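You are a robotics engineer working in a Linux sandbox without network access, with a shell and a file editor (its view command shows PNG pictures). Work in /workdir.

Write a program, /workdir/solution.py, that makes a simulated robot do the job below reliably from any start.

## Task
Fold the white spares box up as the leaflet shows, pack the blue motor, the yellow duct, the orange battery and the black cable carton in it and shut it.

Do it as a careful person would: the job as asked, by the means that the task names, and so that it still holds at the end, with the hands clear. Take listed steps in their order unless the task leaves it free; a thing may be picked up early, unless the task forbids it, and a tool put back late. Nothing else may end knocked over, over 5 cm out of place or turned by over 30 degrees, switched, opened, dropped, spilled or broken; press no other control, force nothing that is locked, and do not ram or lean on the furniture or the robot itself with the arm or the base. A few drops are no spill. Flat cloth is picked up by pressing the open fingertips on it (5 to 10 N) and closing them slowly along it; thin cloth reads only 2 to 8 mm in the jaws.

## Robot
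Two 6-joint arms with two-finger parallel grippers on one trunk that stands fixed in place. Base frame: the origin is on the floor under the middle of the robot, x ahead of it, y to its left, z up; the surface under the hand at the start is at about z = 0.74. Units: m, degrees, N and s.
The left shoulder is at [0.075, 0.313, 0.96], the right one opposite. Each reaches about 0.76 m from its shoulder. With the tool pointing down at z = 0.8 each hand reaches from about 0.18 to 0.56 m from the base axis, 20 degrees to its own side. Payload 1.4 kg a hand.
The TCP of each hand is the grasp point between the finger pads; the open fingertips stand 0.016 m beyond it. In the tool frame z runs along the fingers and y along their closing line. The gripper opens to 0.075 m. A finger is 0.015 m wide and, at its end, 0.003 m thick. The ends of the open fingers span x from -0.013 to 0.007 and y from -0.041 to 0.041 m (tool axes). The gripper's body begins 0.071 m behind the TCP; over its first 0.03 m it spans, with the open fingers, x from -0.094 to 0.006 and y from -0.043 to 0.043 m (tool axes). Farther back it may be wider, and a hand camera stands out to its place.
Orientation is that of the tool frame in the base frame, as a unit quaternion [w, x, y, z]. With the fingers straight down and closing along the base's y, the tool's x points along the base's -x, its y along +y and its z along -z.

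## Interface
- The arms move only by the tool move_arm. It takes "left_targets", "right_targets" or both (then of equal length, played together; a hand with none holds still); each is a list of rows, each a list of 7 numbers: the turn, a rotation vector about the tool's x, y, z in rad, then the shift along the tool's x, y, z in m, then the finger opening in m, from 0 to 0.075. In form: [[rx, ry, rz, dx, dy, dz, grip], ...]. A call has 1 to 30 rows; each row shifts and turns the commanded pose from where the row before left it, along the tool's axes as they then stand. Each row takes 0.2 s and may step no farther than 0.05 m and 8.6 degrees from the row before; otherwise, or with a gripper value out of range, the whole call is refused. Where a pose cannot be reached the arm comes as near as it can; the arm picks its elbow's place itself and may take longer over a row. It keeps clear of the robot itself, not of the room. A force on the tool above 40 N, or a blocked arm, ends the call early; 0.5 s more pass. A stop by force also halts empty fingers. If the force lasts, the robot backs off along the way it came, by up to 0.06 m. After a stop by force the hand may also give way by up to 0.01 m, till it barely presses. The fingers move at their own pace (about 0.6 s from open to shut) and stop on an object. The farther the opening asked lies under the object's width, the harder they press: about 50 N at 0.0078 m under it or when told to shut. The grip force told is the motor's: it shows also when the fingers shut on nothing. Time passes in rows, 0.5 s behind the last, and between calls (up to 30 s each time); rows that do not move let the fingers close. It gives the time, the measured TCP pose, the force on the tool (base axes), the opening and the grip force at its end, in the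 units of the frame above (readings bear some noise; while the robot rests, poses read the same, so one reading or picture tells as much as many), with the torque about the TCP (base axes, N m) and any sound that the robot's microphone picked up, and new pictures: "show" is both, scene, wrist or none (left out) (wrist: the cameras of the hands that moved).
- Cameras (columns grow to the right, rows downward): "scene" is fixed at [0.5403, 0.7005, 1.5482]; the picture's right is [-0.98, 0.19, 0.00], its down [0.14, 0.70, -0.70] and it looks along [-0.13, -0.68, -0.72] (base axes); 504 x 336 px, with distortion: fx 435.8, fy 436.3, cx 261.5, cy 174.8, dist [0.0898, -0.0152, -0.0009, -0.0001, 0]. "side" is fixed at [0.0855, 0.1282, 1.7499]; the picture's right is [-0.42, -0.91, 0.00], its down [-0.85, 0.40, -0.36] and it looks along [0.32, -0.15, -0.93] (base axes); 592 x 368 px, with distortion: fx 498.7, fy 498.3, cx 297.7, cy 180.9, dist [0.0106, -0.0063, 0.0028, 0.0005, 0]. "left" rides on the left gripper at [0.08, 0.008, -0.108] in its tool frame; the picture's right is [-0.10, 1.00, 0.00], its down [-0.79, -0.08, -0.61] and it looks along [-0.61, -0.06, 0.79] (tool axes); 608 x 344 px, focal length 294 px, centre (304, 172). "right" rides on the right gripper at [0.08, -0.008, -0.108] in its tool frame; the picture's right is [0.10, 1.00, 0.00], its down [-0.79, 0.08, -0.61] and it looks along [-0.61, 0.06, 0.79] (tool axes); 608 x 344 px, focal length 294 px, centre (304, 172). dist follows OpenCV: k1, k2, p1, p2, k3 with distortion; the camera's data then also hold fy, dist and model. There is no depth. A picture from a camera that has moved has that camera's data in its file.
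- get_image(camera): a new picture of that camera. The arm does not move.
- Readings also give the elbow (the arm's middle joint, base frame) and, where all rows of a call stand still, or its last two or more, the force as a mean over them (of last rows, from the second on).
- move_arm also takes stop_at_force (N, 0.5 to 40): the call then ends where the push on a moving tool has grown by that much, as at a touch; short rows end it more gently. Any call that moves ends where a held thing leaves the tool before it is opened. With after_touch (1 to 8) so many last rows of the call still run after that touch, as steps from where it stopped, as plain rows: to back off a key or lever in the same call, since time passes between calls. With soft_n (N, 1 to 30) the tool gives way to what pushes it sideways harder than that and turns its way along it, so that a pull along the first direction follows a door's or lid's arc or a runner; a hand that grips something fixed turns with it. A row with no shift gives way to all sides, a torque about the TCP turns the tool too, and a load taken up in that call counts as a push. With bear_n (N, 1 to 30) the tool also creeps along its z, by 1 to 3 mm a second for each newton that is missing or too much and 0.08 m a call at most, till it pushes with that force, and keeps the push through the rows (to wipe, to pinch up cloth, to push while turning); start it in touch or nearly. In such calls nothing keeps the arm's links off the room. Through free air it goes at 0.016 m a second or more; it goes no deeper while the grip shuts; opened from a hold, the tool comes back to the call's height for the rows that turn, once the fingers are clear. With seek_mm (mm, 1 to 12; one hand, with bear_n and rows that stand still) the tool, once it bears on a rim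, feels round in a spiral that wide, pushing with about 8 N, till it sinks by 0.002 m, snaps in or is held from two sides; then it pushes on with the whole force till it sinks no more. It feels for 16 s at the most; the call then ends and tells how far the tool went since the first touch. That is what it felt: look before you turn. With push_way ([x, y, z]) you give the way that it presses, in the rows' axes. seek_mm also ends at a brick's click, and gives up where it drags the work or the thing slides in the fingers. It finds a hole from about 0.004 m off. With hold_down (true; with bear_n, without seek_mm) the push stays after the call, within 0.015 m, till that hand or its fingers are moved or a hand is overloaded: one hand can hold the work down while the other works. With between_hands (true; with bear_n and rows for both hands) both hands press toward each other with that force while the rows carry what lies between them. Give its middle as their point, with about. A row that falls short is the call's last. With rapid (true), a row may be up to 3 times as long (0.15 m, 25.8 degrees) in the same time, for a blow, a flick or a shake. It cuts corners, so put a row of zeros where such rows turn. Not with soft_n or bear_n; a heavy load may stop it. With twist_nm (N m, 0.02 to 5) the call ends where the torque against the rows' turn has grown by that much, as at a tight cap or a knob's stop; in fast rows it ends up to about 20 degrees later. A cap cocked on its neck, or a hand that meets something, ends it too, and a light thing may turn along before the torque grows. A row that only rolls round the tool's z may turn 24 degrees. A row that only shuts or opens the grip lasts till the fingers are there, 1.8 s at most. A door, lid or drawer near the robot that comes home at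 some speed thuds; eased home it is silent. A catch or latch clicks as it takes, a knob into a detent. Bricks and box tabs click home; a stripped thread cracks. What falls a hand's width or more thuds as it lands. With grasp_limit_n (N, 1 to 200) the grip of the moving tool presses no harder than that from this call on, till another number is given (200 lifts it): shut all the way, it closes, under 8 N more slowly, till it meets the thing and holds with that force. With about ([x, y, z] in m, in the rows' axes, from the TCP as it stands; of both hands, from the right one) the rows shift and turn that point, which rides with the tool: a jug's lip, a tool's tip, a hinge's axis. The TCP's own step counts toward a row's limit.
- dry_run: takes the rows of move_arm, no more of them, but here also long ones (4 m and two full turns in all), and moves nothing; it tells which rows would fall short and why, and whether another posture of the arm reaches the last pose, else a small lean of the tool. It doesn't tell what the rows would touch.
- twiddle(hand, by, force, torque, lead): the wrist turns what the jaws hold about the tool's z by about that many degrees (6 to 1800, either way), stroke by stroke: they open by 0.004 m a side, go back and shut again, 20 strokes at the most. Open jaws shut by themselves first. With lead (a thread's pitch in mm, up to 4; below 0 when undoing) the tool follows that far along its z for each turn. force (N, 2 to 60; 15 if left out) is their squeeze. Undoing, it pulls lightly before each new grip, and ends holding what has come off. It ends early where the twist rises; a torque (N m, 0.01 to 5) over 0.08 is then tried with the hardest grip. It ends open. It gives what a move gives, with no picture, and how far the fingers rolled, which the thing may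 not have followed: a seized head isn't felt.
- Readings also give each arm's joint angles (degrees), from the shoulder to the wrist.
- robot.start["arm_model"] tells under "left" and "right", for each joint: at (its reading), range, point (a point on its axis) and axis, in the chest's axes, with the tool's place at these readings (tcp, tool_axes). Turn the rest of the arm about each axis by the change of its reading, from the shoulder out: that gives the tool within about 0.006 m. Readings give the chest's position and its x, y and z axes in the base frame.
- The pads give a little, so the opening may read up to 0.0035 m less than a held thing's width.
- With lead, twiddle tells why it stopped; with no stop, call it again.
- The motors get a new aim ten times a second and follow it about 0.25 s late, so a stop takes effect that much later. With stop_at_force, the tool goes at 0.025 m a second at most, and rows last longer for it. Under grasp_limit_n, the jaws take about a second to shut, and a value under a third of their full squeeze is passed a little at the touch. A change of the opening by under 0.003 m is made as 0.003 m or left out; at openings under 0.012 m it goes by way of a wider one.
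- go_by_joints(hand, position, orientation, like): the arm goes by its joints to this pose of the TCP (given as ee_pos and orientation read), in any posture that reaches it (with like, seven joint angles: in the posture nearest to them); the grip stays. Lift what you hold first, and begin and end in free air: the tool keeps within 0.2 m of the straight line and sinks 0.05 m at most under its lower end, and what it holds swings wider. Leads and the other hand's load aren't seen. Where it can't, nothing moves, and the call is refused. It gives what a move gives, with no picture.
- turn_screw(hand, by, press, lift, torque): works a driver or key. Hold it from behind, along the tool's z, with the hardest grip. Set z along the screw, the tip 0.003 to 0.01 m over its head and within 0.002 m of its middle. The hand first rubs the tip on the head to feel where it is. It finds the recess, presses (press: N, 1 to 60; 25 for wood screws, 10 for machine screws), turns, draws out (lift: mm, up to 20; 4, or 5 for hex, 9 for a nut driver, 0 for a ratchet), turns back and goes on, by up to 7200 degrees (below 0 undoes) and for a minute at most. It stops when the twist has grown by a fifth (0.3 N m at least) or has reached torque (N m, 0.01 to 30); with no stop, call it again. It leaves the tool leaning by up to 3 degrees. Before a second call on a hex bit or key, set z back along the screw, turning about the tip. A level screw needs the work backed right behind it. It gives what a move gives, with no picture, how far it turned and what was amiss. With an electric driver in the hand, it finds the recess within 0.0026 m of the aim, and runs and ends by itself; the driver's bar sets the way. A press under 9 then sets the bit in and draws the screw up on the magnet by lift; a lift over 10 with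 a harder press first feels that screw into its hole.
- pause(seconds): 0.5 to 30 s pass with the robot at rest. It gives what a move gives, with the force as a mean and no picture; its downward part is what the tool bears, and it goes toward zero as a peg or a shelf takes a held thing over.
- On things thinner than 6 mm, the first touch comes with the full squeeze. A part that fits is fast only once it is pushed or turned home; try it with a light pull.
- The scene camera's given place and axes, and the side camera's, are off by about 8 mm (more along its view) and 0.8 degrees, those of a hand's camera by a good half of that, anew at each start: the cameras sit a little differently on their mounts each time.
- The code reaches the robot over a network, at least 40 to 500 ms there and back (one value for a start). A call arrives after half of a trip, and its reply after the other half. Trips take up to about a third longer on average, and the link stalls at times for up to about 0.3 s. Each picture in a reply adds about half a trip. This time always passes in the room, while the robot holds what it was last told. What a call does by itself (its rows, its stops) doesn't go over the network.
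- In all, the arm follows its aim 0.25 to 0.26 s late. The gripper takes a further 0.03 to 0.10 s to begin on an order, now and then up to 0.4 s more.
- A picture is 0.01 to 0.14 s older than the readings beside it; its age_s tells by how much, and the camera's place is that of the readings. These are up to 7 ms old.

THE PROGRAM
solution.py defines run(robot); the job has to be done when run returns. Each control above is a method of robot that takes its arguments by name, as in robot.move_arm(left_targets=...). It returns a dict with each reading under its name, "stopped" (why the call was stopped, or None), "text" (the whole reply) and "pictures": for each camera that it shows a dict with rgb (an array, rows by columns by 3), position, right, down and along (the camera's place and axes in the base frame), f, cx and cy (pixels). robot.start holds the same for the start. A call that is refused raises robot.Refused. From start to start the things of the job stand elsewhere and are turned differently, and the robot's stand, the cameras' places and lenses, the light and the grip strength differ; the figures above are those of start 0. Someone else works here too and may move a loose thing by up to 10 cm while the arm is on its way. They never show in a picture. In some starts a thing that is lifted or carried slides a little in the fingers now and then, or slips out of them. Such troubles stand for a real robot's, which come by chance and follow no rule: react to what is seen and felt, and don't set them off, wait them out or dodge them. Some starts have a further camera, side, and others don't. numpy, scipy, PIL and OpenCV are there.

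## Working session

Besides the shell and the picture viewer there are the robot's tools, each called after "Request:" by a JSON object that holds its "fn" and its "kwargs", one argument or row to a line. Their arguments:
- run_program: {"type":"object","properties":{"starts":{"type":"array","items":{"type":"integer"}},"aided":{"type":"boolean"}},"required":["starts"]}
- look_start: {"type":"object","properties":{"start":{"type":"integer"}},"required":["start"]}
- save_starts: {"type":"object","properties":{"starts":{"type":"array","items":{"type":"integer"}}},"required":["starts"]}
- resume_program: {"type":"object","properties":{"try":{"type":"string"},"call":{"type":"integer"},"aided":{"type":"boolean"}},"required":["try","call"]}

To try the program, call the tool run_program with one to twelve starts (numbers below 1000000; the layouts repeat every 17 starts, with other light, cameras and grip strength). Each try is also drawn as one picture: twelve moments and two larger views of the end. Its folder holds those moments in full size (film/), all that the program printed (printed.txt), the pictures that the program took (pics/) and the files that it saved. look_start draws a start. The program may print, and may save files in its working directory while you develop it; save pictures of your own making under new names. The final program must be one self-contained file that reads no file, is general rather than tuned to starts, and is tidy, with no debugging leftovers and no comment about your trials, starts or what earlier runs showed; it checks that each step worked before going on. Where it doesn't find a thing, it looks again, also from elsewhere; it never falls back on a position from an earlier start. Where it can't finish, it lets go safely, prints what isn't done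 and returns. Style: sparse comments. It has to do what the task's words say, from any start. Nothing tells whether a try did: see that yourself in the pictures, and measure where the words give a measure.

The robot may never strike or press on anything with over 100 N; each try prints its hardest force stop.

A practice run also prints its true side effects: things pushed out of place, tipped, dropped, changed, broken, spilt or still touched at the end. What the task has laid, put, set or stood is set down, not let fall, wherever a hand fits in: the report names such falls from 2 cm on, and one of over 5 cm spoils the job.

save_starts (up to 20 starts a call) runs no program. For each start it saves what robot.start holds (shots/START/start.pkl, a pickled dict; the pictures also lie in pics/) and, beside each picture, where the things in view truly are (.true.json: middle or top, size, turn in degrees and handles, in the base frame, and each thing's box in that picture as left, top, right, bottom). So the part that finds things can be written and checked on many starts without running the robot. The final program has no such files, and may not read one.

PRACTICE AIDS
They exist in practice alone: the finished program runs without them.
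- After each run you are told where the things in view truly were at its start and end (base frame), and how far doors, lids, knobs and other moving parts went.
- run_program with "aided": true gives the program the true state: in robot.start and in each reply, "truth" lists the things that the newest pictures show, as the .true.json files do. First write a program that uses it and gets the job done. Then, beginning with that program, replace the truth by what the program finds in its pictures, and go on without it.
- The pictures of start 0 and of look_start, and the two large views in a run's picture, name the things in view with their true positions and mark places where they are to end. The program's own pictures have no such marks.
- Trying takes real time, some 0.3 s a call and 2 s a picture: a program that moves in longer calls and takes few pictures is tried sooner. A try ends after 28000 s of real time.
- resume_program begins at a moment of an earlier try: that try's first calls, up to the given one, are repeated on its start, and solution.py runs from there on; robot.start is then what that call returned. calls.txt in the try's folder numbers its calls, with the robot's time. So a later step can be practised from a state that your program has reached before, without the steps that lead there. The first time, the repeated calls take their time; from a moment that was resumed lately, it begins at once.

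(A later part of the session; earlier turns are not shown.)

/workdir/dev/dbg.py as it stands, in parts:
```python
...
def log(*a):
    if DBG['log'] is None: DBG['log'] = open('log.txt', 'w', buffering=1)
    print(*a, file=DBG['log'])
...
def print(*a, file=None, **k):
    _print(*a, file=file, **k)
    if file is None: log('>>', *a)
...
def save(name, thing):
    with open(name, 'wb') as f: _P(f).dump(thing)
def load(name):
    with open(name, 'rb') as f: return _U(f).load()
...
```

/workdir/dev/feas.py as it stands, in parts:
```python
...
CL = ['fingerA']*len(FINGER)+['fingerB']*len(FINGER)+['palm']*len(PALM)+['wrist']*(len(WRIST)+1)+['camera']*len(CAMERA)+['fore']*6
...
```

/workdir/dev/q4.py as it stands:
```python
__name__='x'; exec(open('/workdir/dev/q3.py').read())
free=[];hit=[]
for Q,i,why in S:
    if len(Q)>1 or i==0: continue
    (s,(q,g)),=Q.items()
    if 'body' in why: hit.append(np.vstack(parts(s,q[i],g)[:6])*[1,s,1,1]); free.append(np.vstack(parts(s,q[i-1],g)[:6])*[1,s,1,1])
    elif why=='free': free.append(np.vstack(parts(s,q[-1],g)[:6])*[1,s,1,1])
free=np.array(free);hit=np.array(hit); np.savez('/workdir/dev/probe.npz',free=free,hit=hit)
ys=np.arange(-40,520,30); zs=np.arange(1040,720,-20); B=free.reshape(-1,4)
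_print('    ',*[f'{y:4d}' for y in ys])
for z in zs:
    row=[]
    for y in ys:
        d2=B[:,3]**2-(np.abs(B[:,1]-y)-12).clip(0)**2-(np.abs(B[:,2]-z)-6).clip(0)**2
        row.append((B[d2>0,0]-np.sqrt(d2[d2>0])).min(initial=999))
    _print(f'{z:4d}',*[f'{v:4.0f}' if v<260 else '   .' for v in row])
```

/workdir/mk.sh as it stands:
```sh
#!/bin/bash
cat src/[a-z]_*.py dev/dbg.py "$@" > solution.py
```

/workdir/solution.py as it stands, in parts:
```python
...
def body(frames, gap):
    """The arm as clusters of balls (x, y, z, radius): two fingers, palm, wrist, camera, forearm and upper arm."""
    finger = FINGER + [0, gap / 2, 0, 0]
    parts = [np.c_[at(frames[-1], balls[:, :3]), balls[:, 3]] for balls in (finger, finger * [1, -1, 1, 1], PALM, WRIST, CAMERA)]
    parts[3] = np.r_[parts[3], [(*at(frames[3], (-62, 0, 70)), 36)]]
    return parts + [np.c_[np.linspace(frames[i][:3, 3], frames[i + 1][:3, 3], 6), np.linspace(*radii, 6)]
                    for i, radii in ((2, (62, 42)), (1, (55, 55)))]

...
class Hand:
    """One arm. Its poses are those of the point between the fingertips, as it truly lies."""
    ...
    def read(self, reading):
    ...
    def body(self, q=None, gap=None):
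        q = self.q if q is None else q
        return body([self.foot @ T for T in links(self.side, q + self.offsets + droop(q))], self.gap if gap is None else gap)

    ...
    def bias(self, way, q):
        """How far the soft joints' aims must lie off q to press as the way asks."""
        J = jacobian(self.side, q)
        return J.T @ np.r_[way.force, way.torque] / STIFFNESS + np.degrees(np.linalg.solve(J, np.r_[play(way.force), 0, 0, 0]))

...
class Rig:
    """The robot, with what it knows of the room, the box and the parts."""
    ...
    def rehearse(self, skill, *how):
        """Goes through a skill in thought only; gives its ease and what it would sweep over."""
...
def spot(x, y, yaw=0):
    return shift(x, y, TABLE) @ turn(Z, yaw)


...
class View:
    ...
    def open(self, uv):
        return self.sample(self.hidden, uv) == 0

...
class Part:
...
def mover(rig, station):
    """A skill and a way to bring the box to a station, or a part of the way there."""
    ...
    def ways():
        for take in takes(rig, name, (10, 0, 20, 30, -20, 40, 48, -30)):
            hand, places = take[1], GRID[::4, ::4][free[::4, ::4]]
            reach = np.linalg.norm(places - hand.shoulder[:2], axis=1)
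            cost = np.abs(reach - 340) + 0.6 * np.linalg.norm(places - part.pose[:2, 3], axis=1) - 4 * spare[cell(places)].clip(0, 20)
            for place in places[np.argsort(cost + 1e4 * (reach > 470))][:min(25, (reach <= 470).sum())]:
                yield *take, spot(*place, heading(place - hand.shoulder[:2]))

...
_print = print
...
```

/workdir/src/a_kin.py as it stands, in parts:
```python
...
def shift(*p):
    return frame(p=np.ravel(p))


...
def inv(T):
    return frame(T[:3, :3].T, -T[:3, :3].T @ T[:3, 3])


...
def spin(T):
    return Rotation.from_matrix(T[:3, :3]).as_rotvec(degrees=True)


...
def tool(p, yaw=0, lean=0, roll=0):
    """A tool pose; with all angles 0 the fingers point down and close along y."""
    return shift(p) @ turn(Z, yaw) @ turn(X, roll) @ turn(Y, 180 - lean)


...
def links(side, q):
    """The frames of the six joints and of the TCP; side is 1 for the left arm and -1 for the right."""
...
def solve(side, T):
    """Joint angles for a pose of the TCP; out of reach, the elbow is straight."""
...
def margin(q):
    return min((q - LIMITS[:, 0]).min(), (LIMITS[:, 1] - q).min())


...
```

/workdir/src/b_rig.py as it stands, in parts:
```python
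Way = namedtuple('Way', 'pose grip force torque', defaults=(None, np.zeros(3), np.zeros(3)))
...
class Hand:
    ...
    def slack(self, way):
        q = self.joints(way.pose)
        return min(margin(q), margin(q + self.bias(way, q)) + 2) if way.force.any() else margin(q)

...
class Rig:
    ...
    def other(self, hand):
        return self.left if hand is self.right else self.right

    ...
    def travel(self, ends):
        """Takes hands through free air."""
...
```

```bash
cd /workdir; export OMP_NUM_THREADS=1 OPENBLAS_NUM_THREADS=1; ./mk.sh; python3 dev/q4.py; cat > /tmp/fitb.py <<'E'
import numpy as np
from scipy.optimize import minimize, differential_evolution
np.set_printoptions(precision=1, suppress=True, linewidth=200)
d=np.load('/workdir/dev/probe.npz'); free,hit=d['free'],d['hit']
print(free.shape,hit.shape)
def dist(B,lo,hi):
    p=B[...,:3]; o=np.maximum(lo-p,p-hi)
    return np.linalg.norm(o.clip(0),axis=-1)+np.minimum(o.max(-1),0)-B[...,3]
def model(B,v):
    a=dist(B,np.array([-200,-v[1],v[2]]),np.array([v[0],v[1],v[3]]))
    b=dist(B,np.array([-200,-v[5],v[6]]),np.array([v[4],v[5],1200]))
    return np.minimum(a,b)
def cost(v):
    return (np.minimum(model(free,v).min(1),0)**2).clip(0,900).sum()+(np.maximum(model(hit,v).min(1),0)**2).clip(0,900).sum()
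r=differential_evolution(cost,[(100,220),(200,520),(600,860),(760,920),(50,160),(50,450),(800,950)],maxiter=60,seed=0,popsize=10)
print(r.x,r.fun)
print(np.percentile(model(free,r.x).min(1),[0,5,25,50]),np.percentile(model(hit,r.x).min(1),[0,25,50,75,95,100]))
h=model(hit,r.x); k=h.argmin(1)
for i in np.argsort(-h.min(1))[:25]: print(h[i].min().round(), k[i], hit[i,k[i]], 'minx',hit[i,(hit[i,:,0]-hit[i,:,3]).argmin()], (hit[i,:,0]-hit[i,:,3]).argmin())
print(np.bincount(k))
E
python3 /tmp/fitb.py
```

```text
      -40  -10   20   50   80  110  140  170  200  230  260  290  320  350  380  410  440  470  500
1040  124  102   93   90   91   77   76   88   66   53   39   40   43   99   99  113  136  144  127
1020  118  104   95   96   90   88   87   99   72   65   64   66   95  102  102  117  142  151  162
1000  115  106  106   94   91   90   94   98   88   86   90  120  113  101  101  111  118  159  157
 980  108   93   95   97   98  101  108  100   98  113  146  112  109  106  106   91   92  120  117
 960   97   85   84  105  101  101  116  107  111  120  133  109  107  105  102   90   91   70   71
 940   96   88   87  104  106  105  105  105  109  108  109  119  111  106  101   94   95   72   73
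 920  111  105  109  113  109  104  104  104  106  105  111  113  107  113  116  103  108  103  110
 900  114  115  119  113  109  109  111  111  110  108  113  113  109  116  110  112  105  101  105
 880  111  111  126  114  111  113  114  112  111  114  110  112  113  113  112  116  117   95   98
 860  122  119  148  127  112  116  121  126  130  123  111  111  115  119  122  116  108   93  100
 840  150  147  150  151  148  148  146  145  146  146  148  155  154  146  151  146  107   94  109
 820  160  156  150  152  153  153  154  149  145  147  149  146  148  148  152  156   99   90  173
 800  161  150  148  150  156  154  153  150  148  150  159  150  149  146  154  160  116   95   97
 780  159  144  142  148  160  139  150  152  133  135  166  155  150  152  151  170  160   98  100
 760  171  134  132  145  166  132  150  154  132  134  164  164  164  149  160  165  186  216    .
 740  176  154  126  161  171  142  162  150  160  170  181  182  169  170  170  161  206    .    .
(344, 59, 4) (259, 59, 4)
[161.  428.8 784.4 852.9  62.2  72.3 909. ] 14797.750635449742
[-15.9 -11.   -1.9   5.2] [-19.9  -6.7  -0.5   4.   10.8  53.1]
53.0 13 [225.8 325.7 870.2  14. ] minx [  60.6  300.2 1223.3   62. ] 53
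50.0 24 [220.3 327.3 859.2  10. ] minx [  58.7  299.8 1223.1   62. ] 53
48.0 52 [133.1 304.6 919.9  19. ] minx [   7.5  278.9 1212.6   62. ] 53
45.0 27 [218.  283.4 868.8  14. ] minx [  24.4  305.  1218.    62. ] 53
35.0 21 [202.  399.4 862.    7. ] minx [   9.6  271.5 1212.2   62. ] 53
18.0 13 [183.4 413.6 875.6  14. ] minx [  15.3  259.4 1211.5   62. ] 53
17.0 18 [182. 241. 857.   4.] minx [  -8.5  358.9 1199.8   62. ] 53
17.0 14 [170.5 447.3 810.3   4. ] minx [ 100.6  398.7 1209.4   62. ] 53
15.0 24 [186.  101.4 856.3  10. ] minx [  68.9  289.1 1223.9   62. ] 53
14.0 24 [184.9 149.9 858.3  10. ] minx [  33.6  323.7 1218.1   62. ] 53
12.0 15 [176.6 422.6 844.6   4. ] minx [  41.3  296.6 1221.1   62. ] 53
11.0 1 [176.  369.2 845.5   4. ] minx [  54.5  299.9 1222.8   62. ] 53
11.0 21 [177.8  81.4 859.    7. ] minx [  93.6  254.3 1221.4   62. ] 53
11.0 7 [178.8 231.9 788.7   7. ] minx [ 188.   254.8 1197.3   62. ] 53
11.0 1 [175.6 -60.9 803.1   4. ] minx [ 149.5  149.  1173.3   62. ] 53
10.0 15 [175.3 343.  838.7   4. ] minx [ 161.8  295.7 1211.    62. ] 53
10.0 52 [186.6 141.8 866.7  19. ] minx [  -9.5  341.5 1203.9   62. ] 53
10.0 31 [166.4  -2.3 879.   17. ] minx [  95.1  206.9 1211.7   62. ] 53
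9.0 11 [184.2 150.8 849.1  14. ] minx [ 173.3  190.6 1185.4   62. ] 53
9.0 22 [180.  -16.2 853.8  10. ] minx [ 141.8  139.2 1169.7   62. ] 53
9.0 52 [179.6 131.9 873.7  19. ] minx [  51.7  304.  1222.4   62. ] 53
9.0 22 [178.3 168.2 777.6  10. ] minx [ 211.8  218.5 1175.7   62. ] 53
8.0 52 [131.6 125.4 880.2  19. ] minx [ 115.4  218.9 1212.1   62. ] 53
8.0 1 [173.  158.1 851.7   4. ] minx [ 161.3  214.3 1198.7   62. ] 53
8.0 40 [169.4  75.  876.4  17. ] minx [  71.1  283.8 1224.    62. ] 53
[ 4 35  0  0  1  2  0  6  0  0  6  4  1 11  3 29  0  0  6  0  0  8  2  0  5  5  0 10  4  0  0  7  0  0  0  0  1  0  0  0 14  0  0  5  0  0  1  0  0  0  0  2 85  0  1  0  0  0  1]
```

```bash
cd /workdir; export OMP_NUM_THREADS=1 OPENBLAS_NUM_THREADS=1; cat > /tmp/fitb.py <<'E'
import numpy as np
from scipy.optimize import minimize, differential_evolution
np.set_printoptions(precision=1, suppress=True, linewidth=200)
d=np.load('/workdir/dev/probe.npz'); free,hit=d['free'],d['hit']
# 0-13 f1, 14-27 f2, 28-43 palm, 44-48 wrist, 49-52 cam, 53-58 fore
grp=np.array([0]*28+[1]*16+[2]*5+[3]*3+[4]+[5]*6)
def dist(B,lo,hi):
    p=B[...,:3]; o=np.maximum(lo-p,p-hi)
    return np.linalg.norm(o.clip(0),axis=-1)+np.minimum(o.max(-1),0)-B[...,3]
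def model(B,v):
    a=dist(B,np.array([-200,-v[1],v[2]]),np.array([v[0],v[1],v[3]]))
    return a-np.r_[v[4],v[5],0,v[6],v[7],0][grp]
def cost(v):
    return (np.minimum(model(free,v).min(1),0)**2).clip(0,400).sum()+(np.maximum(model(hit,v).min(1),0)**2).clip(0,400).sum()
r=differential_evolution(cost,[(100,220),(300,520),(600,860),(760,920),(-15,25),(-15,25),(-15,25),(-15,25)],maxiter=80,seed=0,popsize=10)
print(r.x,r.fun)
f=model(free,r.x);h=model(hit,r.x)
print(np.percentile(f.min(1),[0,5,25,50]),np.percentile(h.min(1),[0,25,50,75,95,100]))
for name,M,B in (('hit',h,hit),('free',f,free)):
    k=M.argmin(1)
    for g in range(6):
        s=grp[k]==g
        if s.any(): print(name,g,s.sum(),np.percentile(M.min(1)[s],[0,10,50,90,100]))
k=f.argmin(1)
for i in np.argsort(f.min(1))[:25]: print(f[i].min().round(), k[i], free[i,k[i]])
import matplotlib; matplotlib.use('Agg')
E
python3 /tmp/fitb.py 2>&1 | head -60
```

```text
[220.  436.2 860.  817.5  14.3   6.1  21.4  12. ] 8965.254836008171
[-11.3  -7.   -2.6   0.2] [-10.8  -3.5  -0.8   3.2  11.1  32.2]
hit 0 129 [-6.9 -5.8  0.2  6.1 31.2]
hit 1 35 [-1.8 -1.5 -0.5  2.8  6.8]
hit 2 13 [-10.8  -6.9  -2.    2.6   5.4]
hit 3 56 [-8.5 -7.8 -3.3 11.3 32.2]
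hit 4 26 [-9.4 -8.8 -2.4 14.  25.2]
free 0 191 [-6.9 -4.7  0.8 11.  34.5]
free 1 50 [-1.8 -1.5 -0.1  3.   6.8]
free 2 17 [-11.3  -9.6  -1.1   4.7   7.8]
free 3 59 [-8.5 -7.1 -3.  12.  33.3]
free 4 27 [-9.4 -8.8 -2.3 15.9 30. ]
-11.0 44 [206.3   1.6 839.2  33. ]
-10.0 44 [226.2 437.1 838.   33. ]
-9.0 52 [185.6 328.8 838.4  19. ]
-9.0 44 [218.4  -3.5 841.2  33. ]
-9.0 52 [181.6 392.8 839.3  19. ]
-9.0 52 [182.1 158.2 839.6  19. ]
-9.0 52 [189.  246.5 839.7  19. ]
-9.0 52 [183.4 300.5 837.5  19. ]
-9.0 51 [186.9  44.  839.3   9. ]
-8.0 52 [180.8 333.6 837.4  19. ]
-8.0 50 [209.   70.4 839.7   9. ]
-8.0 49 [203.9 120.4 839.7   9. ]
-8.0 51 [207.4 311.7 837.5   9. ]
-8.0 50 [210.5 259.4 840.2   9. ]
-7.0 51 [204.8 158.8 840.5   9. ]
-7.0 44 [219.3 324.9 843.3  33. ]
-7.0 50 [226.6 298.9 837.7   9. ]
-7.0 49 [226.   73.  840.1   9. ]
-7.0 13 [196.7  38.8 838.6  14. ]
-7.0 51 [211.  132.9 836.5   9. ]
-7.0 11 [213.   84.8 839.   14. ]
-7.0 11 [168.1  53.6 839.   14. ]
-7.0 49 [223.9  75.2 836.6   9. ]
-7.0 49 [228.5 370.1 837.8   9. ]
-7.0 13 [210.  131.  838.3  14. ]
Traceback (most recent call last):
  File "/tmp/fitb.py", line 26, in <module>
    import matplotlib; matplotlib.use('Agg')
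    ^^^^^^^^^^^^^^^^^
ModuleNotFoundError: No module named 'matplotlib'
```

```bash
cd /workdir; export OMP_NUM_THREADS=1 OPENBLAS_NUM_THREADS=1; cat > /tmp/fitb.py <<'E'
import numpy as np
from scipy.optimize import minimize, differential_evolution
np.set_printoptions(precision=1, suppress=True, linewidth=200)
d=np.load('/workdir/dev/probe.npz'); free,hit=d['free'],d['hit']
grp=np.array([0]*28+[1]*16+[2]*5+[3]*3+[4]+[5]*6)
def dist(B,lo,hi):
    p=B[...,:3]; o=np.maximum(lo-p,p-hi)
    return np.linalg.norm(o.clip(0),axis=-1)+np.minimum(o.max(-1),0)-B[...,3]
def model(B,v):
    a=dist(B,np.array([-200,-v[1],v[3]-v[2]]),np.array([v[0],v[1],v[3]]))
    return a-np.r_[v[4],v[5],v[8],v[6],v[7],0][grp]
def cost(v):
    return (np.minimum(model(free,v).min(1),0)**2).clip(0,400).sum()+(np.maximum(model(hit,v).min(1),0)**2).clip(0,400).sum()
r=differential_evolution(cost,[(100,220),(300,520),(0,200),(760,920),(-15,35),(-15,35),(-15,35),(-15,35),(-15,35)],maxiter=100,seed=0,popsize=10)
print(r.x,r.fun)
f=model(free,r.x);h=model(hit,r.x)
print(np.percentile(f.min(1),[0,5,25,50]),np.percentile(h.min(1),[0,25,50,75,95,100]))
for name,M,B in (('hit',h,hit),('free',f,free)):
    k=M.argmin(1)
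    for g in range(6):
        s=grp[k]==g
        if s.any(): print(name,g,s.sum(),np.percentile(M.min(1)[s],[0,10,50,90,100]))
k=h.argmin(1)
for i in np.argsort(-h.min(1))[:16]: print(h[i].min().round(), k[i], hit[i,k[i]], 'tips', hit[i,0,:3], hit[i,14,:3], 'cam', hit[i,52,:3],'wrist',hit[i,47,:3])
E
python3 /tmp/fitb.py 2>&1 | head -60
```

```text
[174.9 441.9  91.1 864.7 -15.  -11.5 -15.  -14.  -15. ] 11051.501340248504
[-14.8  -9.8  -2.8   5.3] [-18.8  -7.   -0.4   4.   11.7  52.2]
hit 0 131 [-18.8 -14.1   1.7  10.9  52.2]
hit 1 40 [-10.   -7.8  -1.7   5.6  42.7]
hit 2 1 [-6.2 -6.2 -6.2 -6.2 -6.2]
hit 3 2 [-9.1 -8.5 -6.2 -3.8 -3.3]
hit 4 84 [-11.6  -7.7  -0.8   5.9  50.3]
hit 5 1 [-4. -4. -4. -4. -4.]
free 0 154 [-14.8 -10.1   6.4  18.5  56.1]
free 1 55 [-6.5 -4.2  4.1 21.3 47.4]
free 2 3 [-2.7 -2.5 -1.5  0.9  1.5]
free 3 10 [-9.1 -5.3  3.2 11.  12.1]
free 4 121 [-9.4 -4.8  4.2 26.5 51.8]
free 5 1 [-4. -4. -4. -4. -4.]
52.0 13 [225.8 325.7 870.2  14. ] tips [239.6 284.9 827.1] [266.8 227.4 872.1] cam [145.4 288.1 955.6] wrist [ 241.6  388.4 1025.7]
50.0 52 [133.1 304.6 919.9  19. ] tips [267.4 280.7 847.2] [268.2 274.  851.4] cam [133.1 304.6 919.9] wrist [ 206.3  382.3 1033.2]
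50.0 27 [221.8 333.7 878.9  14. ] tips [237.2 289.1 822.1] [224.8 319.6 819.8] cam [145.2 279.1 946.9] wrist [ 259.7  332.7 1037.7]
43.0 40 [213.5 272.4 893.7  17. ] tips [237.1 336.4 821. ] [229.  305.4 813.1] cam [125.3 320.7 927.7] wrist [ 229.   267.5 1030.9]
33.0 24 [199.  400.6 878.3  10. ] tips [235.6 383.  839.9] [210.7 404.7 839.8] cam [146.4 306.2 941.3] wrist [ 212.4  382.6 1059.7]
16.0 14 [170.5 447.3 810.3   4. ] tips [175.3 453.1 807.7] [170.5 447.3 810.3] cam [ 73.7 555.7 862.9] wrist [ 146.9  556.7 1000.3]
16.0 27 [183.5 104.9 876.6  14. ] tips [198.2  86.9 818.4] [190.3  86.  819.1] cam [186.7 215.6 903.2] wrist [ 209.6  133.7 1033.5]
15.0 24 [184.9 149.9 858.3  10. ] tips [200.2 138.8 820.3] [192.7 135.9 821.1] cam [157.5 260.6 905.4] wrist [ 200.4  186.9 1035.5]
15.0 13 [183.4 413.6 875.6  14. ] tips [203.9 416.4 818.3] [210.6 412.  819.1] cam [133.8 319.6 916.3] wrist [ 177.5  407.6 1037.1]
15.0 21 [178.2 236.7 870.5   7. ] tips [194.2 239.1 849.2] [187.5 235.1 847.8] cam [121.9 311.2 965.3] wrist [ 167.5  200.5 1064.7]
13.0 15 [176.6 422.6 844.6   4. ] tips [187.  424.7 844.2] [182.  418.8 842.3] cam [131.2 421.  988.3] wrist [ 239.4  316.9 1029.3]
12.0 10 [182.1 -34.6 862.6  10. ] tips [197.9 -32.1 825.4] [205.5 -31.  827.4] cam [157.5  46.9 952. ] wrist [ 154.   -84.7 1035. ]
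12.0 1 [176.  369.2 845.5   4. ] tips [181.5 373.3 846.9] [186.2 368.2 842.9] cam [136.3 255.2 935.6] wrist [ 252.1  283.8 1035.7]
12.0 1 [175.6 -60.9 803.1   4. ] tips [181.7 -64.3 802.3] [185.1 -57.6 799.8] cam [138.1  10.4 930.4] wrist [ 270.5  -30.5 1001.3]
11.0 15 [175.3 343.  838.7   4. ] tips [181.6 336.4 833.3] [175.4 336.  838.3] cam [257.3 419.  939.7] wrist [ 315.   288.7 1002.3]
11.0 21 [177.8  81.4 859.    7. ] tips [188.1  79.8 834.4] [182.3  85.2 835.2] cam [127.3   3.  953.9] wrist [ 216.2   83.5 1053. ]
```

```bash
cd /workdir; for s in 0 1 15 5; do echo "== $s"; grep -n -B4 -m2 "short by" runs/059_start$s/log.txt | cut -c1-200; done; grep -l "other arm" runs/059_start*/log.txt; cat dev/feas.py
```

```text
== 0
65-  513.1 move to [390. -10.   0.] swing (left left side 1 15)
66-  537.3 look [391.7  -4.3   0.9] share 0.83 off [ 0.7  1.2 -0.3] 
67-  537.3 roll in the front wall 1
68-  554.2 pressed [-10.4   1.2  -4.8]
69:  ! 556.9 left hand out of reach, approached as far as the arm can: row 10 (row 10: the arm would meet the other arm; short by 0.003 m and 2.0 degrees)
70->> Trying to roll in the front wall: the arm fell short.
71:  ! 561.2 left hand out of reach, approached as far as the arm can: row 1 (row 1: the arm would meet the other arm; short by 0.005 m and 0.0 degrees)
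== 1
44-  396.1 move to [392.  10.  90.] swing (left left side 1 15)
45-  418.6 look [395.8  10.6  90.2] share 0.70 off [-0.2 -1.3 -0.1] 
46-  418.6 fold in the ears of the right side 1
47-  431.2 pressed [-3.5 -3.4  1.3]
48:  ! 441.8 left hand out of reach, approached as far as the arm can: row 12 (row 12: the arm would meet the other arm; short by 0.003 m and 6.0 degrees)
--
119-  1052.6 push [  2.6 -57.9  69.1] [-4.2  6.6 33. ]
120-  1053.9 push [  2.2 -58.2  68.9] [-4.3  6.6 32.7]
121-  1055.2 push [  0.8 -57.9  65.3] [-4.5  6.5 32.5]
122-  ! stopped 1056.5 stopped in row 2 (left hand): the force on the tool passed its limit at 41 N (the readings are from after the stop); the
123:  ! 1059.3 left hand out of reach, approached as far as the arm can: row 11 (row 11: the arm would meet the other arm; short by 0.011 m and 3.0 degrees)
== 15
15-  163.3 pressed [-1.7  1.7  0.6] [0.4 0.8 1.6]
16-  171.2 look [422.8  -2.1 -46.1] share 0.97 off [0.7 0.1 0. ] 
17-  171.2 move to [392.  10. -90.] shove (150 0)
18-  184.2 pressed [-3.2  1.2  0.4] [-0.8  0.9  1.9]
19:  ! 185.9 right hand out of reach, approached as far as the arm can: row 3 (row 3: the arm would meet the other arm; short by 0.011 m and 4.0 degrees)
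20->> Trying to raise the sides: the arm fell short.
21:  ! 194.4 right hand out of reach, approached as far as the arm can: row 2 (row 2: the arm would meet the other arm; short by 0.014 m and 0.0 degrees)
== 5
6-   black cable carton [ 449.6 -162.1  159.7] off [-0.5  0.7] 0
7-  80.5 awkward (blue motor orange battery black cable carton)
8-  113.9 down [-7.9 -2.8 -3. ] 49.1
9-  116.7 parked blue motor [416.  356.    8.9]
10:  ! 125.7 right hand out of reach, approached as far as the arm can: row 1 (row 1: the arm would meet the robot's body; short by 0.004 m and 1.0 degrees)
11->> Trying to make room: the arm fell short.
12-  134.2 look [258.3  55.8 -72.2] share 0.96 off [0.3 0.2 0. ] 
13-  134.2 awkward (orange battery black cable carton)
14:  ! 151.2 right hand out of reach, approached as far as the arm can: row 1 (row 1: the arm would meet the robot's body; short by 0.005 m and 0.0 degrees)
runs/059_start0/log.txt
runs/059_start1/log.txt
runs/059_start15/log.txt
runs/059_start3/log.txt
import sys, inspect
argv = sys.argv[1:]; sys.argv = sys.argv[:1]
exec(open('/workdir/dev/fake.py').read().split("\nif __name__")[0])
COUNT = collections.Counter()
class Empty:
    apart = np.full(GRID.shape[:2], 500.); bare = np.ones(GRID.shape[:2], bool); near = 100; right = -600
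    def bears(s, p, spare=8): return (p[..., 0] > s.near + spare) & (p[..., 1] > s.right + spare)
    def distance(s, p): return np.full(len(p), 500.)
def fresh(n=13):
    f = Fake(n); rig = RESUMED(f); fake_survey(rig); rig.room = Empty(); rig.parts = {}
    for h in rig.hands: h.goal = wide(h); h.q = h.aim = h.motors = h.joints(h.goal.pose)
    return rig
LAST = {}
_need = Rig.need
def need(self, ease, what):
    if ease < LAST.get('ease', 9):
        fr = [f for f in inspect.stack(0)[1:7] if f.function not in ('move', 'imagine', 'travel', 'close_in', 'lift', 'work', 'press', 'hold_front', 'pinch', 'release', 'haul')]
        LAST.update(ease=ease, what=f'{what[:18]}@{fr[0].function}:{fr[0].lineno}')
    _need(self, ease, what)
S0 = {}
S1 = dict(zip(SIDES, (9, 9)))
S2 = dict.fromkeys(SIDES, 91) | dict.fromkeys(ears(SIDES[0]) + ears(SIDES[1]), -38)
S3 = S2 | dict.fromkeys(ears(SIDES[0]) + ears(SIDES[1]), 84)
S4 = S3 | {'front wall': 12}
S5 = S3 | dict(zip(FRONT, (89.4, 82, 97)))
S6 = S5 | {'back wall': 45, 'lid': 11}
S7 = S6 | {WINGS[0]: 90}
S8 = S7 | {WINGS[1]: 90}
S9 = S8 | {'back wall': 34, 'lid': 8, 'flap': 52}
def chart(rig, state, skill, ways, xs, ys, yaws, why=True):
    whys = collections.Counter()
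    Rig.need = need if why else _need
    _print('      ' + '   '.join(f'yaw {a:<4d}'.ljust(2 * len(ys)) for a in yaws), ' ys', list(ys))
    for x in xs:
        row = []
        for a in yaws:
            cells = ''
            for y in ys:
                best, bw = -9, None
                for how in ways:
                    rig.box = Box(spot(x, y, a), state); LAST.clear()
                    e = rig.rehearse(skill, *how)[0]
                    if e + 1e-3 * LAST.get('ease', 0) > best: best, bw = e + 1e-3 * LAST.get('ease', 0), LAST.get('what')
                    if e >= 1: break
                cells += ' .' if best < 0.1 else ' #' if best > 0.95 else ' %d' % int(best * 10)
                if best < 0.95: whys[bw] += 1
            row.append(cells)
        _print('%4d' % x, '   '.join(row))
    _print('   ', whys.most_common(5))
CL = ['fingerA']*len(FINGER)+['fingerB']*len(FINGER)+['palm']*len(PALM)+['wrist']*(len(WRIST)+1)+['camera']*len(CAMERA)+['fore']*6
def detail(rig, state, place, skill, how, below=12):
    rig.box = Box(spot(*place), state); out = {}
    def line(): return next(f'{f.function}:{f.lineno}' for f in inspect.stack(0)[2:9] if f.function not in ('move', 'imagine', 'travel', 'close_in', 'lift', 'work', 'press', 'hold_front', 'pinch', 'release', 'haul', 'clearance', 'slack', '<genexpr>', '<lambda>'))
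    def rec(k, v, extra=''):
        if v < below:
            k = (line(), k)
            if v < out.get(k, (99,))[0]: out[k] = (round(v, 1), extra)
    _cl, _sl = Rig.clearance, Hand.slack
    def cl(self, postures, working=False):
        B = {h: np.vstack(h.body(*postures.get(h, ()))[:6]) for h in self.hands}; a, b = B.values()
        D = np.linalg.norm(a[:, None, :3] - b[:, :3], axis=2) - a[:, 3:] - b[:, 3] + 8; i, j = np.unravel_index(D.argmin(), D.shape); rec('hands', D.min(), (CL[i], CL[j]))
        for h in postures:
            P = B[h]; n = 2 * len(FINGER)
            d = np.linalg.norm(np.maximum(PLATE[0, :3] - P[:, :3], P[:, :3] - PLATE[-1, :3]).clip(0), axis=1) - P[:, 3]; rec(h.name + ' plate', d.min(), CL[d.argmin()])
            d = (P[:, 2] - TABLE - P[:, 3])[n:]; rec(h.name + ' table', d.min(), CL[n + d.argmin()])
            d = (self.box.distance(P[:, :3]) - P[:, 3])[n:]; k = d.argmin()
            L = self.box.local(P[n + k, :3]); bs = np.maximum(EXTENT[:, :1] - L[..., :2], L[..., :2] - EXTENT[:, 1:]).clip(0)
            rec(h.name + ' box', d.min(), (CL[n + k], NAMES[((bs ** 2).sum(2) + L[..., 2] ** 2).argmin()]))
        return _cl(self, postures, working)
    def sl(h, way):
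        v = _sl(h, way); q = h.joints(way.pose); qb = q + h.bias(way, q)
        rec(h.name + ' joints', v * 3, (q.round(), (qb - q).round())); return v
    Rig.clearance, Hand.slack, Rig.need = cl, sl, lambda *a: None
    rig.rehearse(skill, *how)
    Rig.clearance, Hand.slack, Rig.need = _cl, _sl, _need
    _print(skill.__name__, place, fmt(how))
    for k, v in out.items(): _print('   ', *k, *v)
```

```bash
cd /workdir; export OMP_NUM_THREADS=1 OPENBLAS_NUM_THREADS=1; sed -n 46,60p runs/059_start1/log.txt | cut -c1-170; cat > /tmp/arms.py <<'E'
import sys
exec(open('/workdir/dev/feas.py').read())
def gap(rig, Q):
    a,b=(np.vstack(h.body(*Q[h])[:6]) for h in rig.hands)
    D=np.linalg.norm(a[:, None, :3] - b[:, :3], axis=2) - a[:, 3:] - b[:, 3]; i,j=np.unravel_index(D.argmin(),D.shape)
    return round(D.min(),1),CL[i],CL[j]
_im=Rig.imagine
def im(self,ways):
    _im(self,ways)
    for h,w in ways.items(): h.biased=h.q+h.bias(w,h.q)
    g0=gap(self,{h:(h.q,h.gap) for h in self.hands}); g1=gap(self,{h:(getattr(h,'biased',h.q),h.gap) for h in self.hands})
    R.append((g1,g0))
del Hand.bias
exec(open('/workdir/solution.py').read().split('class Rig:')[0].split('class Hand:')[1].join(['class H2:','']))
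Hand.bias=H2.bias
Rig.imagine=im
for s,t,skill,how in ((0,537,roll_front,()),(1,418,fold_ears,('right side',0)),(15,171,None,None)):
    f=min(glob.glob(f'/workdir/runs/059_start{s}/state_*.pkl'),key=lambda f:abs(float(f.split('_')[-2])-t))
    rig=load(f)[0]; R=[]
    if not hasattr(rig,'fixed'): rig.fixed=()
    if skill is None:
        skill,how=mover(rig,spot(392,10,-90)); R=[]
    _print(s,f,rig.rehearse(skill,*how)[0],min(R),min(R,key=lambda r:r[1]))
E
python3 /tmp/arms.py
```

```text
  418.6 fold in the ears of the right side 1
  431.2 pressed [-3.5 -3.4  1.3]
  ! 441.8 left hand out of reach, approached as far as the arm can: row 12 (row 12: the arm would meet the other arm; short by 0.003 m and 6.0 degrees)
>> Trying to fold in the ears of the right side: the arm fell short.
  454.7 look [396.2  10.9  90.1] share 0.70 off [-0.9 -1.7  0.8] RS 82/83 RF -43/-43 RB 48/48
  454.7 fold in the ears of the right side 1
  468.8 pressed [-5.6 -3.5  0.7]
  504.6 crimp 8.4
  512.8 look [395.6  11.6  90.4] share 0.72 off [-1.2 -2.   0.1] RS 80/81 RF 97/97 RB 92/91
== 512.8 stage 5 roll in the front wall | cpu 57
  512.8 move to [390. -10.   0.] swing (left left side 1 15)
  541.7 look [390.5  -1.9   1.3] share 0.85 off [1.1 0.2 1. ] 
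  541.7 roll in the front wall 1
  558.8 pressed [-3.3 -3.6 -0.7]
  572.9 look [395.    2.9   3.2] share 0.85 off [2.6 0.9 0.9] LB 92/90 RB 92/91? FW 15/19 WT 5/1 IW 3/0
0 /workdir/runs/059_start0/state_00537.3_45332.pkl 1 ((np.float64(31.4), 'palm', 'palm'), (np.float64(31.4), 'palm', 'palm')) ((np.float64(60.0), 'wrist', 'wrist'), (np.float64(21.4), 'palm', 'palm'))
1 /workdir/runs/059_start1/state_00418.6_45126.pkl 1 ((np.float64(28.1), 'wrist', 'fore'), (np.float64(22.2), 'palm', 'palm')) ((np.float64(28.1), 'wrist', 'fore'), (np.float64(22.2), 'palm', 'palm'))
15 /workdir/runs/059_start15/state_00171.2_45788.pkl 0.799476291182764 ((np.float64(10.6), 'wrist', 'wrist'), (np.float64(10.6), 'wrist', 'wrist')) ((np.float64(13.2), 'wrist', 'wrist'), (np.float64(4.0), 'wrist', 'wrist'))
```

```bash
cd /workdir; cat > dev/q5.py <<'E'
def run(robot):
    rig = Rig(robot); rig.reply = robot.start
    rng = np.random.default_rng(int(robot.start['left_ee_pos'][0] * 1e4))
    def nominal(h, q, gap): return np.vstack(body(links(h.side, q), gap)[:6])
    def apart(a, b): return (np.linalg.norm(a[:, None, :3] - b[:, :3], axis=2) - a[:, 3:] - b[:, 3]).min()
    def plate(a): return (a[:, 0] - a[:, 3])[a[:, 2] < 1000].min() - 165
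    def rows(h, poses, gap):
        last, out = links(h.side, h.aim)[-1], []
        for T in poses:
            s = inv(last) @ T; last = T
            out.append([*map(float, np.radians(spin(s))), *map(float, s[:3, 3] / 1000), gap / 1000])
        return out
    def rand(h, x, y, z): return tool((x, y, z), rng.uniform(-110, 60) * h.side, rng.uniform(-25, 40), rng.uniform(-40, 40))
    data = []
    for k in range(24):
        still = rig.hands[k // 12]; h = rig.other(still)
        for _ in range(50):
            P = rand(still, rng.uniform(330, 450), still.side * rng.uniform(-20, 100), rng.uniform(840, 860))
            if still.slack(Way(P)) < 6: continue
            try: rig.travel({still: Way(P, float(rng.choice([0, 25, 70]))), h: Way(tool((300, 400 * h.side, 900), 0, 5), 40)}); break
            except Trouble as t: log(t)
        S = nominal(still, still.aim, still.grip); n = 0
        for _ in range(1500):
            gap = float(rng.choice([0, 25, 70]))
            T = rand(h, P[0, 3] + rng.uniform(-80, 80), P[1, 3], P[2, 3] + rng.uniform(-60, 60))
            f = lambda d: shift(0, d * h.side, 0) @ T
            ds = np.arange(400, -80, -4.)
            i = next((i for i in range(0, len(ds), 3) if apart(nominal(h, solve(h.side, f(ds[i])), gap), S) < 75), None)
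            if not i or i + 29 > len(ds): continue
            path = [f(d) for d in ds[i:i + 29]]
            Q = [solve(h.side, P_) for P_ in path]
            if min(margin(q) for q in Q[:23]) < 2 or min(plate(nominal(h, q, gap)) for q in Q[::7]) < 25: continue
            try: r = robot.dry_run(**{h.name + '_targets': rows(h, path, gap)})
            except robot.Refused as e: log('refused', e); continue
            data.append(({h.side: (np.array(Q), gap), still.side: (np.array([still.aim] * 29), still.grip)}, r['text'], h.side, still.motors))
            n += 1
            if n >= 16: break
        save('probe.pkl', data)
E
./mk.sh dev/q5.py
```

```text
(no output)
```

Request:
{"fn": "run_program", "kwargs": {
  "starts": [3,4],
  "aided": true
}}

```text
start 3: the program ran to its end; ended at 158 s after 408 calls; force stops 0; side effects: none; picture: runs/070_start3/film.png
truly, at the start (base frame, m): white spares box middle [0.431, 0.058, 0.741], turned -65.0 degrees; blue motor middle [0.549, 0.329, 0.754], turned -21.0 degrees; white spares box inside top [0.432, 0.059, 0.743], turned -65.0 degrees; yellow duct middle [0.364, 0.364, 0.753], turned -78.0 degrees; orange battery middle [0.472, -0.148, 0.75], turned 64.0 degrees; black cable carton middle [0.669, -0.094, 0.749], turned 158.0 degrees; white spares box left side middle [0.379, 0.169, 0.741], turned to 0.0 degrees (shut 90.0, open 0.0); white spares box left front ear middle [0.305, 0.135, 0.741], turned to -0.0 degrees (shut 90.0, open 0.0); white spares box left back ear middle [0.451, 0.202, 0.741], turned to 0.0 degrees (shut 90.0, open 0.0); white spares box front wall middle [0.358, 0.025, 0.741], turned to -0.0 degrees (shut 90.0, open 0.0); white spares box wall top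 middle [0.337, 0.015, 0.741], turned to -0.0 degrees (shut 90.0, open 0.0); white spares box left lid wing middle [0.525, 0.226, 0.741], turned to 0.0 degrees (shut 90.0, open 0.0); white spares box inner wall middle [0.316, 0.005, 0.741], turned to 0.0 degrees (shut 90.0, open 0.0); white spares box back wall middle [0.503, 0.092, 0.741], turned to -0.0 degrees (shut 90.0, open 0.0); white spares box lid middle [0.571, 0.124, 0.741], turned to -0.0 degrees (shut 90.0, open 0.0); white spares box right side middle [0.482, -0.052, 0.741], turned to 0.0 degrees (shut 90.0, open 0.0)
truly, at the end (base frame, m): white spares box middle [0.431, 0.058, 0.741], turned -65.0 degrees; blue motor middle [0.549, 0.329, 0.754], turned -21.0 degrees; white spares box inside top [0.432, 0.059, 0.743], turned -65.0 degrees; yellow duct middle [0.364, 0.364, 0.753], turned -78.0 degrees; orange battery middle [0.472, -0.148, 0.75], turned 64.0 degrees; black cable carton middle [0.669, -0.094, 0.749], turned 158.0 degrees; white spares box wall top middle [0.337, 0.015, 0.741], turned to -0.0 degrees (shut 90.0, open 0.0); white spares box inner wall middle [0.316, 0.005, 0.741], turned to 0.0 degrees (shut 90.0, open 0.0); white spares box front wall middle [0.358, 0.025, 0.741], turned to -0.0 degrees (shut 90.0, open 0.0); white spares box right front ear middle [0.408, -0.086, 0.741], turned to -0.0 degrees (shut 90.0, open 0.0); white spares box right side middle [0.482, -0.052, 0.741], turned to 0.0 degrees (shut 90.0, open 0.0); white spares box left front ear middle [0.305, 0.135, 0.741], turned to -0.0 degrees (shut 90.0, open 0.0); white spares box back wall middle [0.503, 0.092, 0.741], turned to -0.0 degrees (shut 90.0, open 0.0); white spares box left side middle [0.379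, 0.169, 0.741], turned to 0.0 degrees (shut 90.0, open 0.0); white spares box right back ear middle [0.554, -0.019, 0.741], turned to 0.0 degrees (shut 90.0, open 0.0); spinner nut middle [0.415, 0.505, 0.749], turned -90.0 degrees
truly, parts that move: white spares box left side turns from 90 (shut) to 0 (open) degrees: 0 at the start, 0 to 0 on the way, 0 at the end; white spares box left front ear turns from 90 (shut) to 0 (open) degrees: -0 at the start, -0 to -0 on the way, -0 at the end; white spares box left back ear turns from 90 (shut) to 0 (open) degrees: 0 at the start, 0 to 0 on the way, 0 at the end; white spares box front wall turns from 90 (shut) to 0 (open) degrees: -0 at the start, -0 to -0 on the way, -0 at the end; white spares box wall top turns from 90 (shut) to 0 (open) degrees: -0 at the start, -0 to -0 on the way, -0 at the end; white spares box left lid wing turns from 90 (shut) to 0 (open) degrees: 0 at the start, 0 to 0 on the way, 0 at the end; white spares box inner wall turns from 90 (shut) to 0 (open) degrees: 0 at the start, 0 to 0 on the way, 0 at the end; white spares box back wall turns from 90 (shut) to 0 (open) degrees: -0 at the start, -0 to -0 on the way, -0 at the end

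start 4: the program ran to its end; ended at 265 s after 408 calls; force stops 0; side effects: none; picture: runs/070_start4/film.png
truly, at the start (base frame, m): white spares box middle [0.444, -0.065, 0.741], turned -107.0 degrees; blue motor middle [0.565, 0.163, 0.754], turned 112.0 degrees; white spares box inside top [0.445, -0.065, 0.743], turned -107.0 degrees; yellow duct middle [0.453, 0.17, 0.753], turned -113.0 degrees; orange battery middle [0.469, -0.282, 0.75], turned 101.0 degrees; black cable carton middle [0.638, -0.285, 0.749], turned -123.0 degrees; guard ring nut middle [0.41, 0.435, 0.746], turned -90.0 degrees; desk fan motor middle [0.41, 0.52, 0.778], turned -90.0 degrees; spinner nut middle [0.415, 0.355, 0.749], turned -90.0 degrees; front guard middle [0.565, 0.395, 0.767], turned -90.0 degrees; propeller middle [0.577, 0.565, 0.752], turned -75.0 degrees; desk fan base middle [0.495, 0.735, 0.769], turned -90.0 degrees; white spares box left front ear middle [0.402, 0.076, 0.741], turned to -0.0 degrees (shut 90.0, open 0.0); white spares box right side middle [0.408, -0.181, 0.741], turned to 0.0 degrees (shut 90.0, open 0.0); white spares box right back ear middle [0.483, -0.204, 0.741], turned to 0.0 degrees (shut 90.0, open 0.0); white spares box right front ear middle [0.33, -0.157, 0.741], turned to -0.0 degrees (shut 90.0, open 0.0)
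truly, at the end (base frame, m): white spares box middle [0.444, -0.065, 0.741], turned -107.0 degrees; blue motor middle [0.565, 0.163, 0.754], turned 112.0 degrees; white spares box inside top [0.445, -0.065, 0.743], turned -107.0 degrees; yellow duct middle [0.453, 0.17, 0.753], turned -113.0 degrees; orange battery middle [0.469, -0.282, 0.75], turned 101.0 degrees; black cable carton middle [0.638, -0.285, 0.749], turned -123.0 degrees; white spares box front wall middle [0.368, -0.041, 0.741], turned to -0.0 degrees (shut 90.0, open 0.0); white spares box wall top middle [0.345, -0.034, 0.741], turned to -0.0 degrees (shut 90.0, open 0.0); white spares box inner wall middle [0.322, -0.027, 0.741], turned to 0.0 degrees (shut 90.0, open 0.0); white spares box right front ear middle [0.33, -0.157, 0.741], turned to -0.0 degrees (shut 90.0, open 0.0); white spares box right side middle [0.408, -0.181, 0.741], turned to 0.0 degrees (shut 90.0, open 0.0); white spares box left front ear middle [0.402, 0.076, 0.741], turned to -0.0 degrees (shut 90.0, open 0.0); guard ring nut middle [0.41, 0.435, 0.746], turned -90.0 degrees; white spares box left side middle [0.48, 0.052, 0.741], turned to 0.0 degrees (shut 90.0, open 0.0); spinner nut middle [0.415, 0.355, 0.749], turned -90.0 degrees; white spares box back wall middle [0.52, -0.088, 0.741], turned to -0.0 degrees (shut 90.0, open 0.0)
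truly, parts that move: white spares box left front ear turns from 90 (shut) to 0 (open) degrees: -0 at the start, -0 to -0 on the way, -0 at the end; white spares box right side turns from 90 (shut) to 0 (open) degrees: 0 at the start, 0 to 0 on the way, 0 at the end; white spares box right back ear turns from 90 (shut) to 0 (open) degrees: 0 at the start, 0 to 0 on the way, 0 at the end; white spares box right front ear turns from 90 (shut) to 0 (open) degrees: -0 at the start, -0 to -0 on the way, -0 at the end; white spares box left side turns from 90 (shut) to 0 (open) degrees: 0 at the start, 0 to 0 on the way, 0 at the end; white spares box front wall turns from 90 (shut) to 0 (open) degrees: -0 at the start, -0 to -0 on the way, -0 at the end; white spares box wall top turns from 90 (shut) to 0 (open) degrees: -0 at the start, -0 to -0 on the way, -0 at the end; white spares box inner wall turns from 90 (shut) to 0 (open) degrees: 0 at the start, 0 to 0 on the way, 0 at the end
```

```bash
cd /workdir; export OMP_NUM_THREADS=1 OPENBLAS_NUM_THREADS=1; cat > dev/q6.py <<'E'
exec(open('/workdir/solution.py').read())
from collections import defaultdict, Counter
data=[d for s in (3,4) for d in load(f'/workdir/runs/070_start{s}/probe.pkl')]
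names=['f','f','palm','wrist','cam','fore']
def apart(a, b): return (np.linalg.norm(a[:, None, :3] - b[:, :3], axis=2) - a[:, 3:] - b[:, 3]).min()
S=[]
for Q,text,side,mot in data:
    m=sorted((int(r),why) for r,why in re.findall(r'\(row (\d+): ([^;]*);',text))
    S.append((Q,m[0][0]-1 if m else None,m[0][1] if m else 'free',side))
if __name__=='__main__':
    _print(Counter((why,i==0) for Q,i,why,side in S))
    R=defaultdict(list)
    for Q,i,why,side in S:
        if i==0 or not ('other' in why or why=='free'): continue
        k=28 if i is None else i
        P={s:body(links(s,q[k]),g)[:6] for s,(q,g) in Q.items()}
        d,a,b=min((apart(a,b),*sorted((names[i],names[j]))) for i,a in enumerate(P[1]) for j,b in enumerate(P[-1]))
        R[(why[-9:],a,b)].append(d)
    for k in sorted(R): _print(k,len(R[k]),np.percentile(R[k],[0,10,50,90,100]))
E
python3 dev/q6.py
```

```text
Counter({('the arm would meet the other arm', False): 447, ('free', False): 317, ("the arm can't take that pose from this posture", False): 3, ('joint 4 at its end (1 is at the shoulder)', False): 1})
('free', 'cam', 'cam') 10 [-23.7 -13.5  -4.1  14.3  29.5]
('free', 'cam', 'f') 21 [-23.  -19.  -11.9  -3.5   5.8]
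('free', 'cam', 'palm') 35 [-30.3 -27.  -13.9  -0.4   5.3]
('free', 'cam', 'wrist') 19 [-24.  -17.7  -3.1   8.8  10.5]
('free', 'f', 'f') 54 [-26.  -18.5 -13.5   5.3  18.2]
('free', 'f', 'palm') 125 [-29.7 -23.3 -18.   -5.1  17. ]
('free', 'fore', 'wrist') 6 [-22.2 -17.4  -7.1   5.6   5.8]
('free', 'palm', 'palm') 40 [-28.5 -27.  -20.2  -6.    7.9]
('free', 'palm', 'wrist') 4 [-5.3 -3.5  2.  18.4 24.8]
('free', 'wrist', 'wrist') 3 [-2.9 -2.7 -2.   3.7  5.1]
('other arm', 'cam', 'cam') 2 [-26.4 -24.  -14.6  -5.2  -2.8]
('other arm', 'cam', 'f') 1 [-5.4 -5.4 -5.4 -5.4 -5.4]
('other arm', 'cam', 'palm') 4 [-8.2 -7.7 -4.7 -0.2  1. ]
('other arm', 'cam', 'wrist') 21 [-20.  -17.2  -7.9  -1.9   5. ]
('other arm', 'f', 'f') 14 [-20.8 -17.4 -11.2   1.3   3.2]
('other arm', 'f', 'palm') 74 [-21.6 -18.8 -12.1   0.5  13.8]
('other arm', 'f', 'wrist') 22 [-8.  -6.   0.4  9.9 10.7]
('other arm', 'fore', 'wrist') 48 [-18.5 -11.5   3.7  12.2  15.1]
('other arm', 'palm', 'palm') 34 [-30.1 -22.9 -16.1   0.5   9.6]
('other arm', 'palm', 'wrist') 75 [-15.5  -7.4   0.2   9.5  15.4]
('other arm', 'wrist', 'wrist') 152 [-17.5  -6.8   0.2   7.7  12.9]
```

```bash
cd /workdir; export OMP_NUM_THREADS=1 OPENBLAS_NUM_THREADS=1; ./mk.sh; sed -i 's/a,b=(np.vstack(h.body(\*Q\[h\])\[:6\]) for h in rig.hands)/a,b=(np.vstack(body(links(h.side,Q[h][0]),Q[h][1])[:6]) for h in rig.hands)/' /tmp/arms.py; python3 /tmp/arms.py; grep -n "556.9\|554.2" runs/059_start0/calls.txt | cut -c1-300; tail -n 3 runs/059_start0/calls.txt | cut -c1-300
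```

```text
0 /workdir/runs/059_start0/state_00537.3_45332.pkl 1 ((np.float64(14.3), 'palm', 'palm'), (np.float64(14.3), 'palm', 'palm')) ((np.float64(49.5), 'palm', 'fingerA'), (np.float64(2.4), 'palm', 'palm'))
1 /workdir/runs/059_start1/state_00418.6_45126.pkl 1 ((np.float64(13.4), 'wrist', 'fore'), (np.float64(12.1), 'palm', 'palm')) ((np.float64(21.2), 'wrist', 'fore'), (np.float64(11.2), 'wrist', 'fore'))
15 /workdir/runs/059_start15/state_00171.2_45788.pkl 0.799476291182764 ((np.float64(9.5), 'wrist', 'wrist'), (np.float64(9.2), 'wrist', 'wrist')) ((np.float64(10.5), 'wrist', 'wrist'), (np.float64(0.9), 'wrist', 'wrist'))
398:398 554.2 s move_arm
399:399 556.9 s move_arm
862 1111.7 s get_image
863 1112.0 s get_image
864 1120.2 s move_arm
```

```bash
cd /workdir; export OMP_NUM_THREADS=1 OPENBLAS_NUM_THREADS=1; grep -h "PEEK" runs/0[4-6]*_start*/log.txt | head -30; ls runs/059_start*/peek* | wc -l; cat dev/vt.py; grep -B3 -A3 "has moved" runs/059_start*/log.txt | cut -c1-200
```

```text
   1128.6 PEEK box off [-11.6  63.8  -5. ]
   1164.9 PEEK box off [ -9.2 123.    1.9]
   1198.0 PEEK box off [ -9.5 126.1   0.1]
   1232.9 PEEK box off [ -8.2 126.3  -0. ]
   1266.8 PEEK box off [ -9.5 119.4   4.1]
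   1302.4 PEEK box off [ -7.7 126.1   1. ]
   1337.4 PEEK box off [ -8.2 126.6   0.8]
   1374.1 PEEK box off [ -7.1 127.   -0.5]
   1409.2 PEEK box off [ -8.4 116.5  -0.3]
234
"""re-evaluates saved looks; usage: vt.py [-a] globs"""
exec(open('/workdir/dev/vl.py').read().split("\nif __name__")[0])
from multiprocessing import Pool
def one(job):
    path,drop=job
    rig,views,guess,box,true=load_look(path)
    if true is None: return None
    views=[v for v in views if v.name!=drop]
    t=rig.reply['time']; a=angles()
    fresh=[MINE[p] for p in PARTS_ if TRUTH.get('white spares box '+p,{}).get('when',-9)>=t-0.1]
    box,share=seen_box(rig,views,guess)
    off=where(inv(true.pose)@box.pose); err={n:box.angles[n]-a[n] for n in fresh}
    bad=[f'{SHORT[n]} {box.angles[n]:.0f}/{a[n]:.0f}(g{guess.angles[n]:.0f})' for n in err if abs(err[n])>(3 if n in SIDES else 5)]
    return path,drop,share,off,bad,{n:err[n] for n in err if n in rig.doubt}
paths=sorted(p for g in sys.argv[1:] if g!='-a' for p in glob.glob(g))
with Pool(2) as P: R=[r for r in P.map(one,[(p,d) for p in paths for d in ('','side')]) if r]
for path,drop,share,off,bad,_ in R:
    if bad or np.abs(off).max()>3 or share<0.6 or '-a' in sys.argv: _print(path[5:],drop,f'{share:.2f}',off,*bad)
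_print(len(R),'looks; rms off',np.sqrt(np.mean([r[3]**2 for r in R],0)),'share',np.percentile([100*r[2] for r in R],[0,10,50]))
_print(*[f'{SHORT[n]} {np.median(e):.1f}±{np.median(np.abs(e-np.median(e)))*1.5:.1f}' for n in NAMES[1:] for e in [np.array([r[5][n] for r in R if n in r[5]])] if len(e)])
runs/059_start1/log.txt-  903.2 packed [20.9  6.2 90. ]
runs/059_start1/log.txt-== 903.2 stage 11 pack the orange battery | cpu 85
runs/059_start1/log.txt-  903.2 pack the orange battery 1
runs/059_start1/log.txt:>> Trying to pack the orange battery: the orange battery has moved.
runs/059_start1/log.txt-  917.4 look [379.8  37.1 -74.9] share 0.69 off [0.5 1.9 0.8] WT 82/76 IW 97/102
runs/059_start1/log.txt-  917.4 pack the orange battery 1
runs/059_start1/log.txt-  941.4 down [-3.8 -2.5 -3.2] 19.3
--
runs/059_start8/log.txt-  87.5 awkward (blue motor black cable carton)
runs/059_start8/log.txt-  126.0 down [-6.8 -0.4 -1.3] 49.1
runs/059_start8/log.txt-  129.1 parked blue motor [400.  356.    9.4]
runs/059_start8/log.txt:>> Trying to make room: the black cable carton has moved.
runs/059_start8/log.txt-  144.9 look [294.8  24.9 -79.9] share 0.95 off [-0.2  0.1  0. ] 
runs/059_start8/log.txt-  144.9 awkward (black cable carton)
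runs/059_start8/log.txt-  175.1 down [-4.7  0.6 -2.5] 26.5
```

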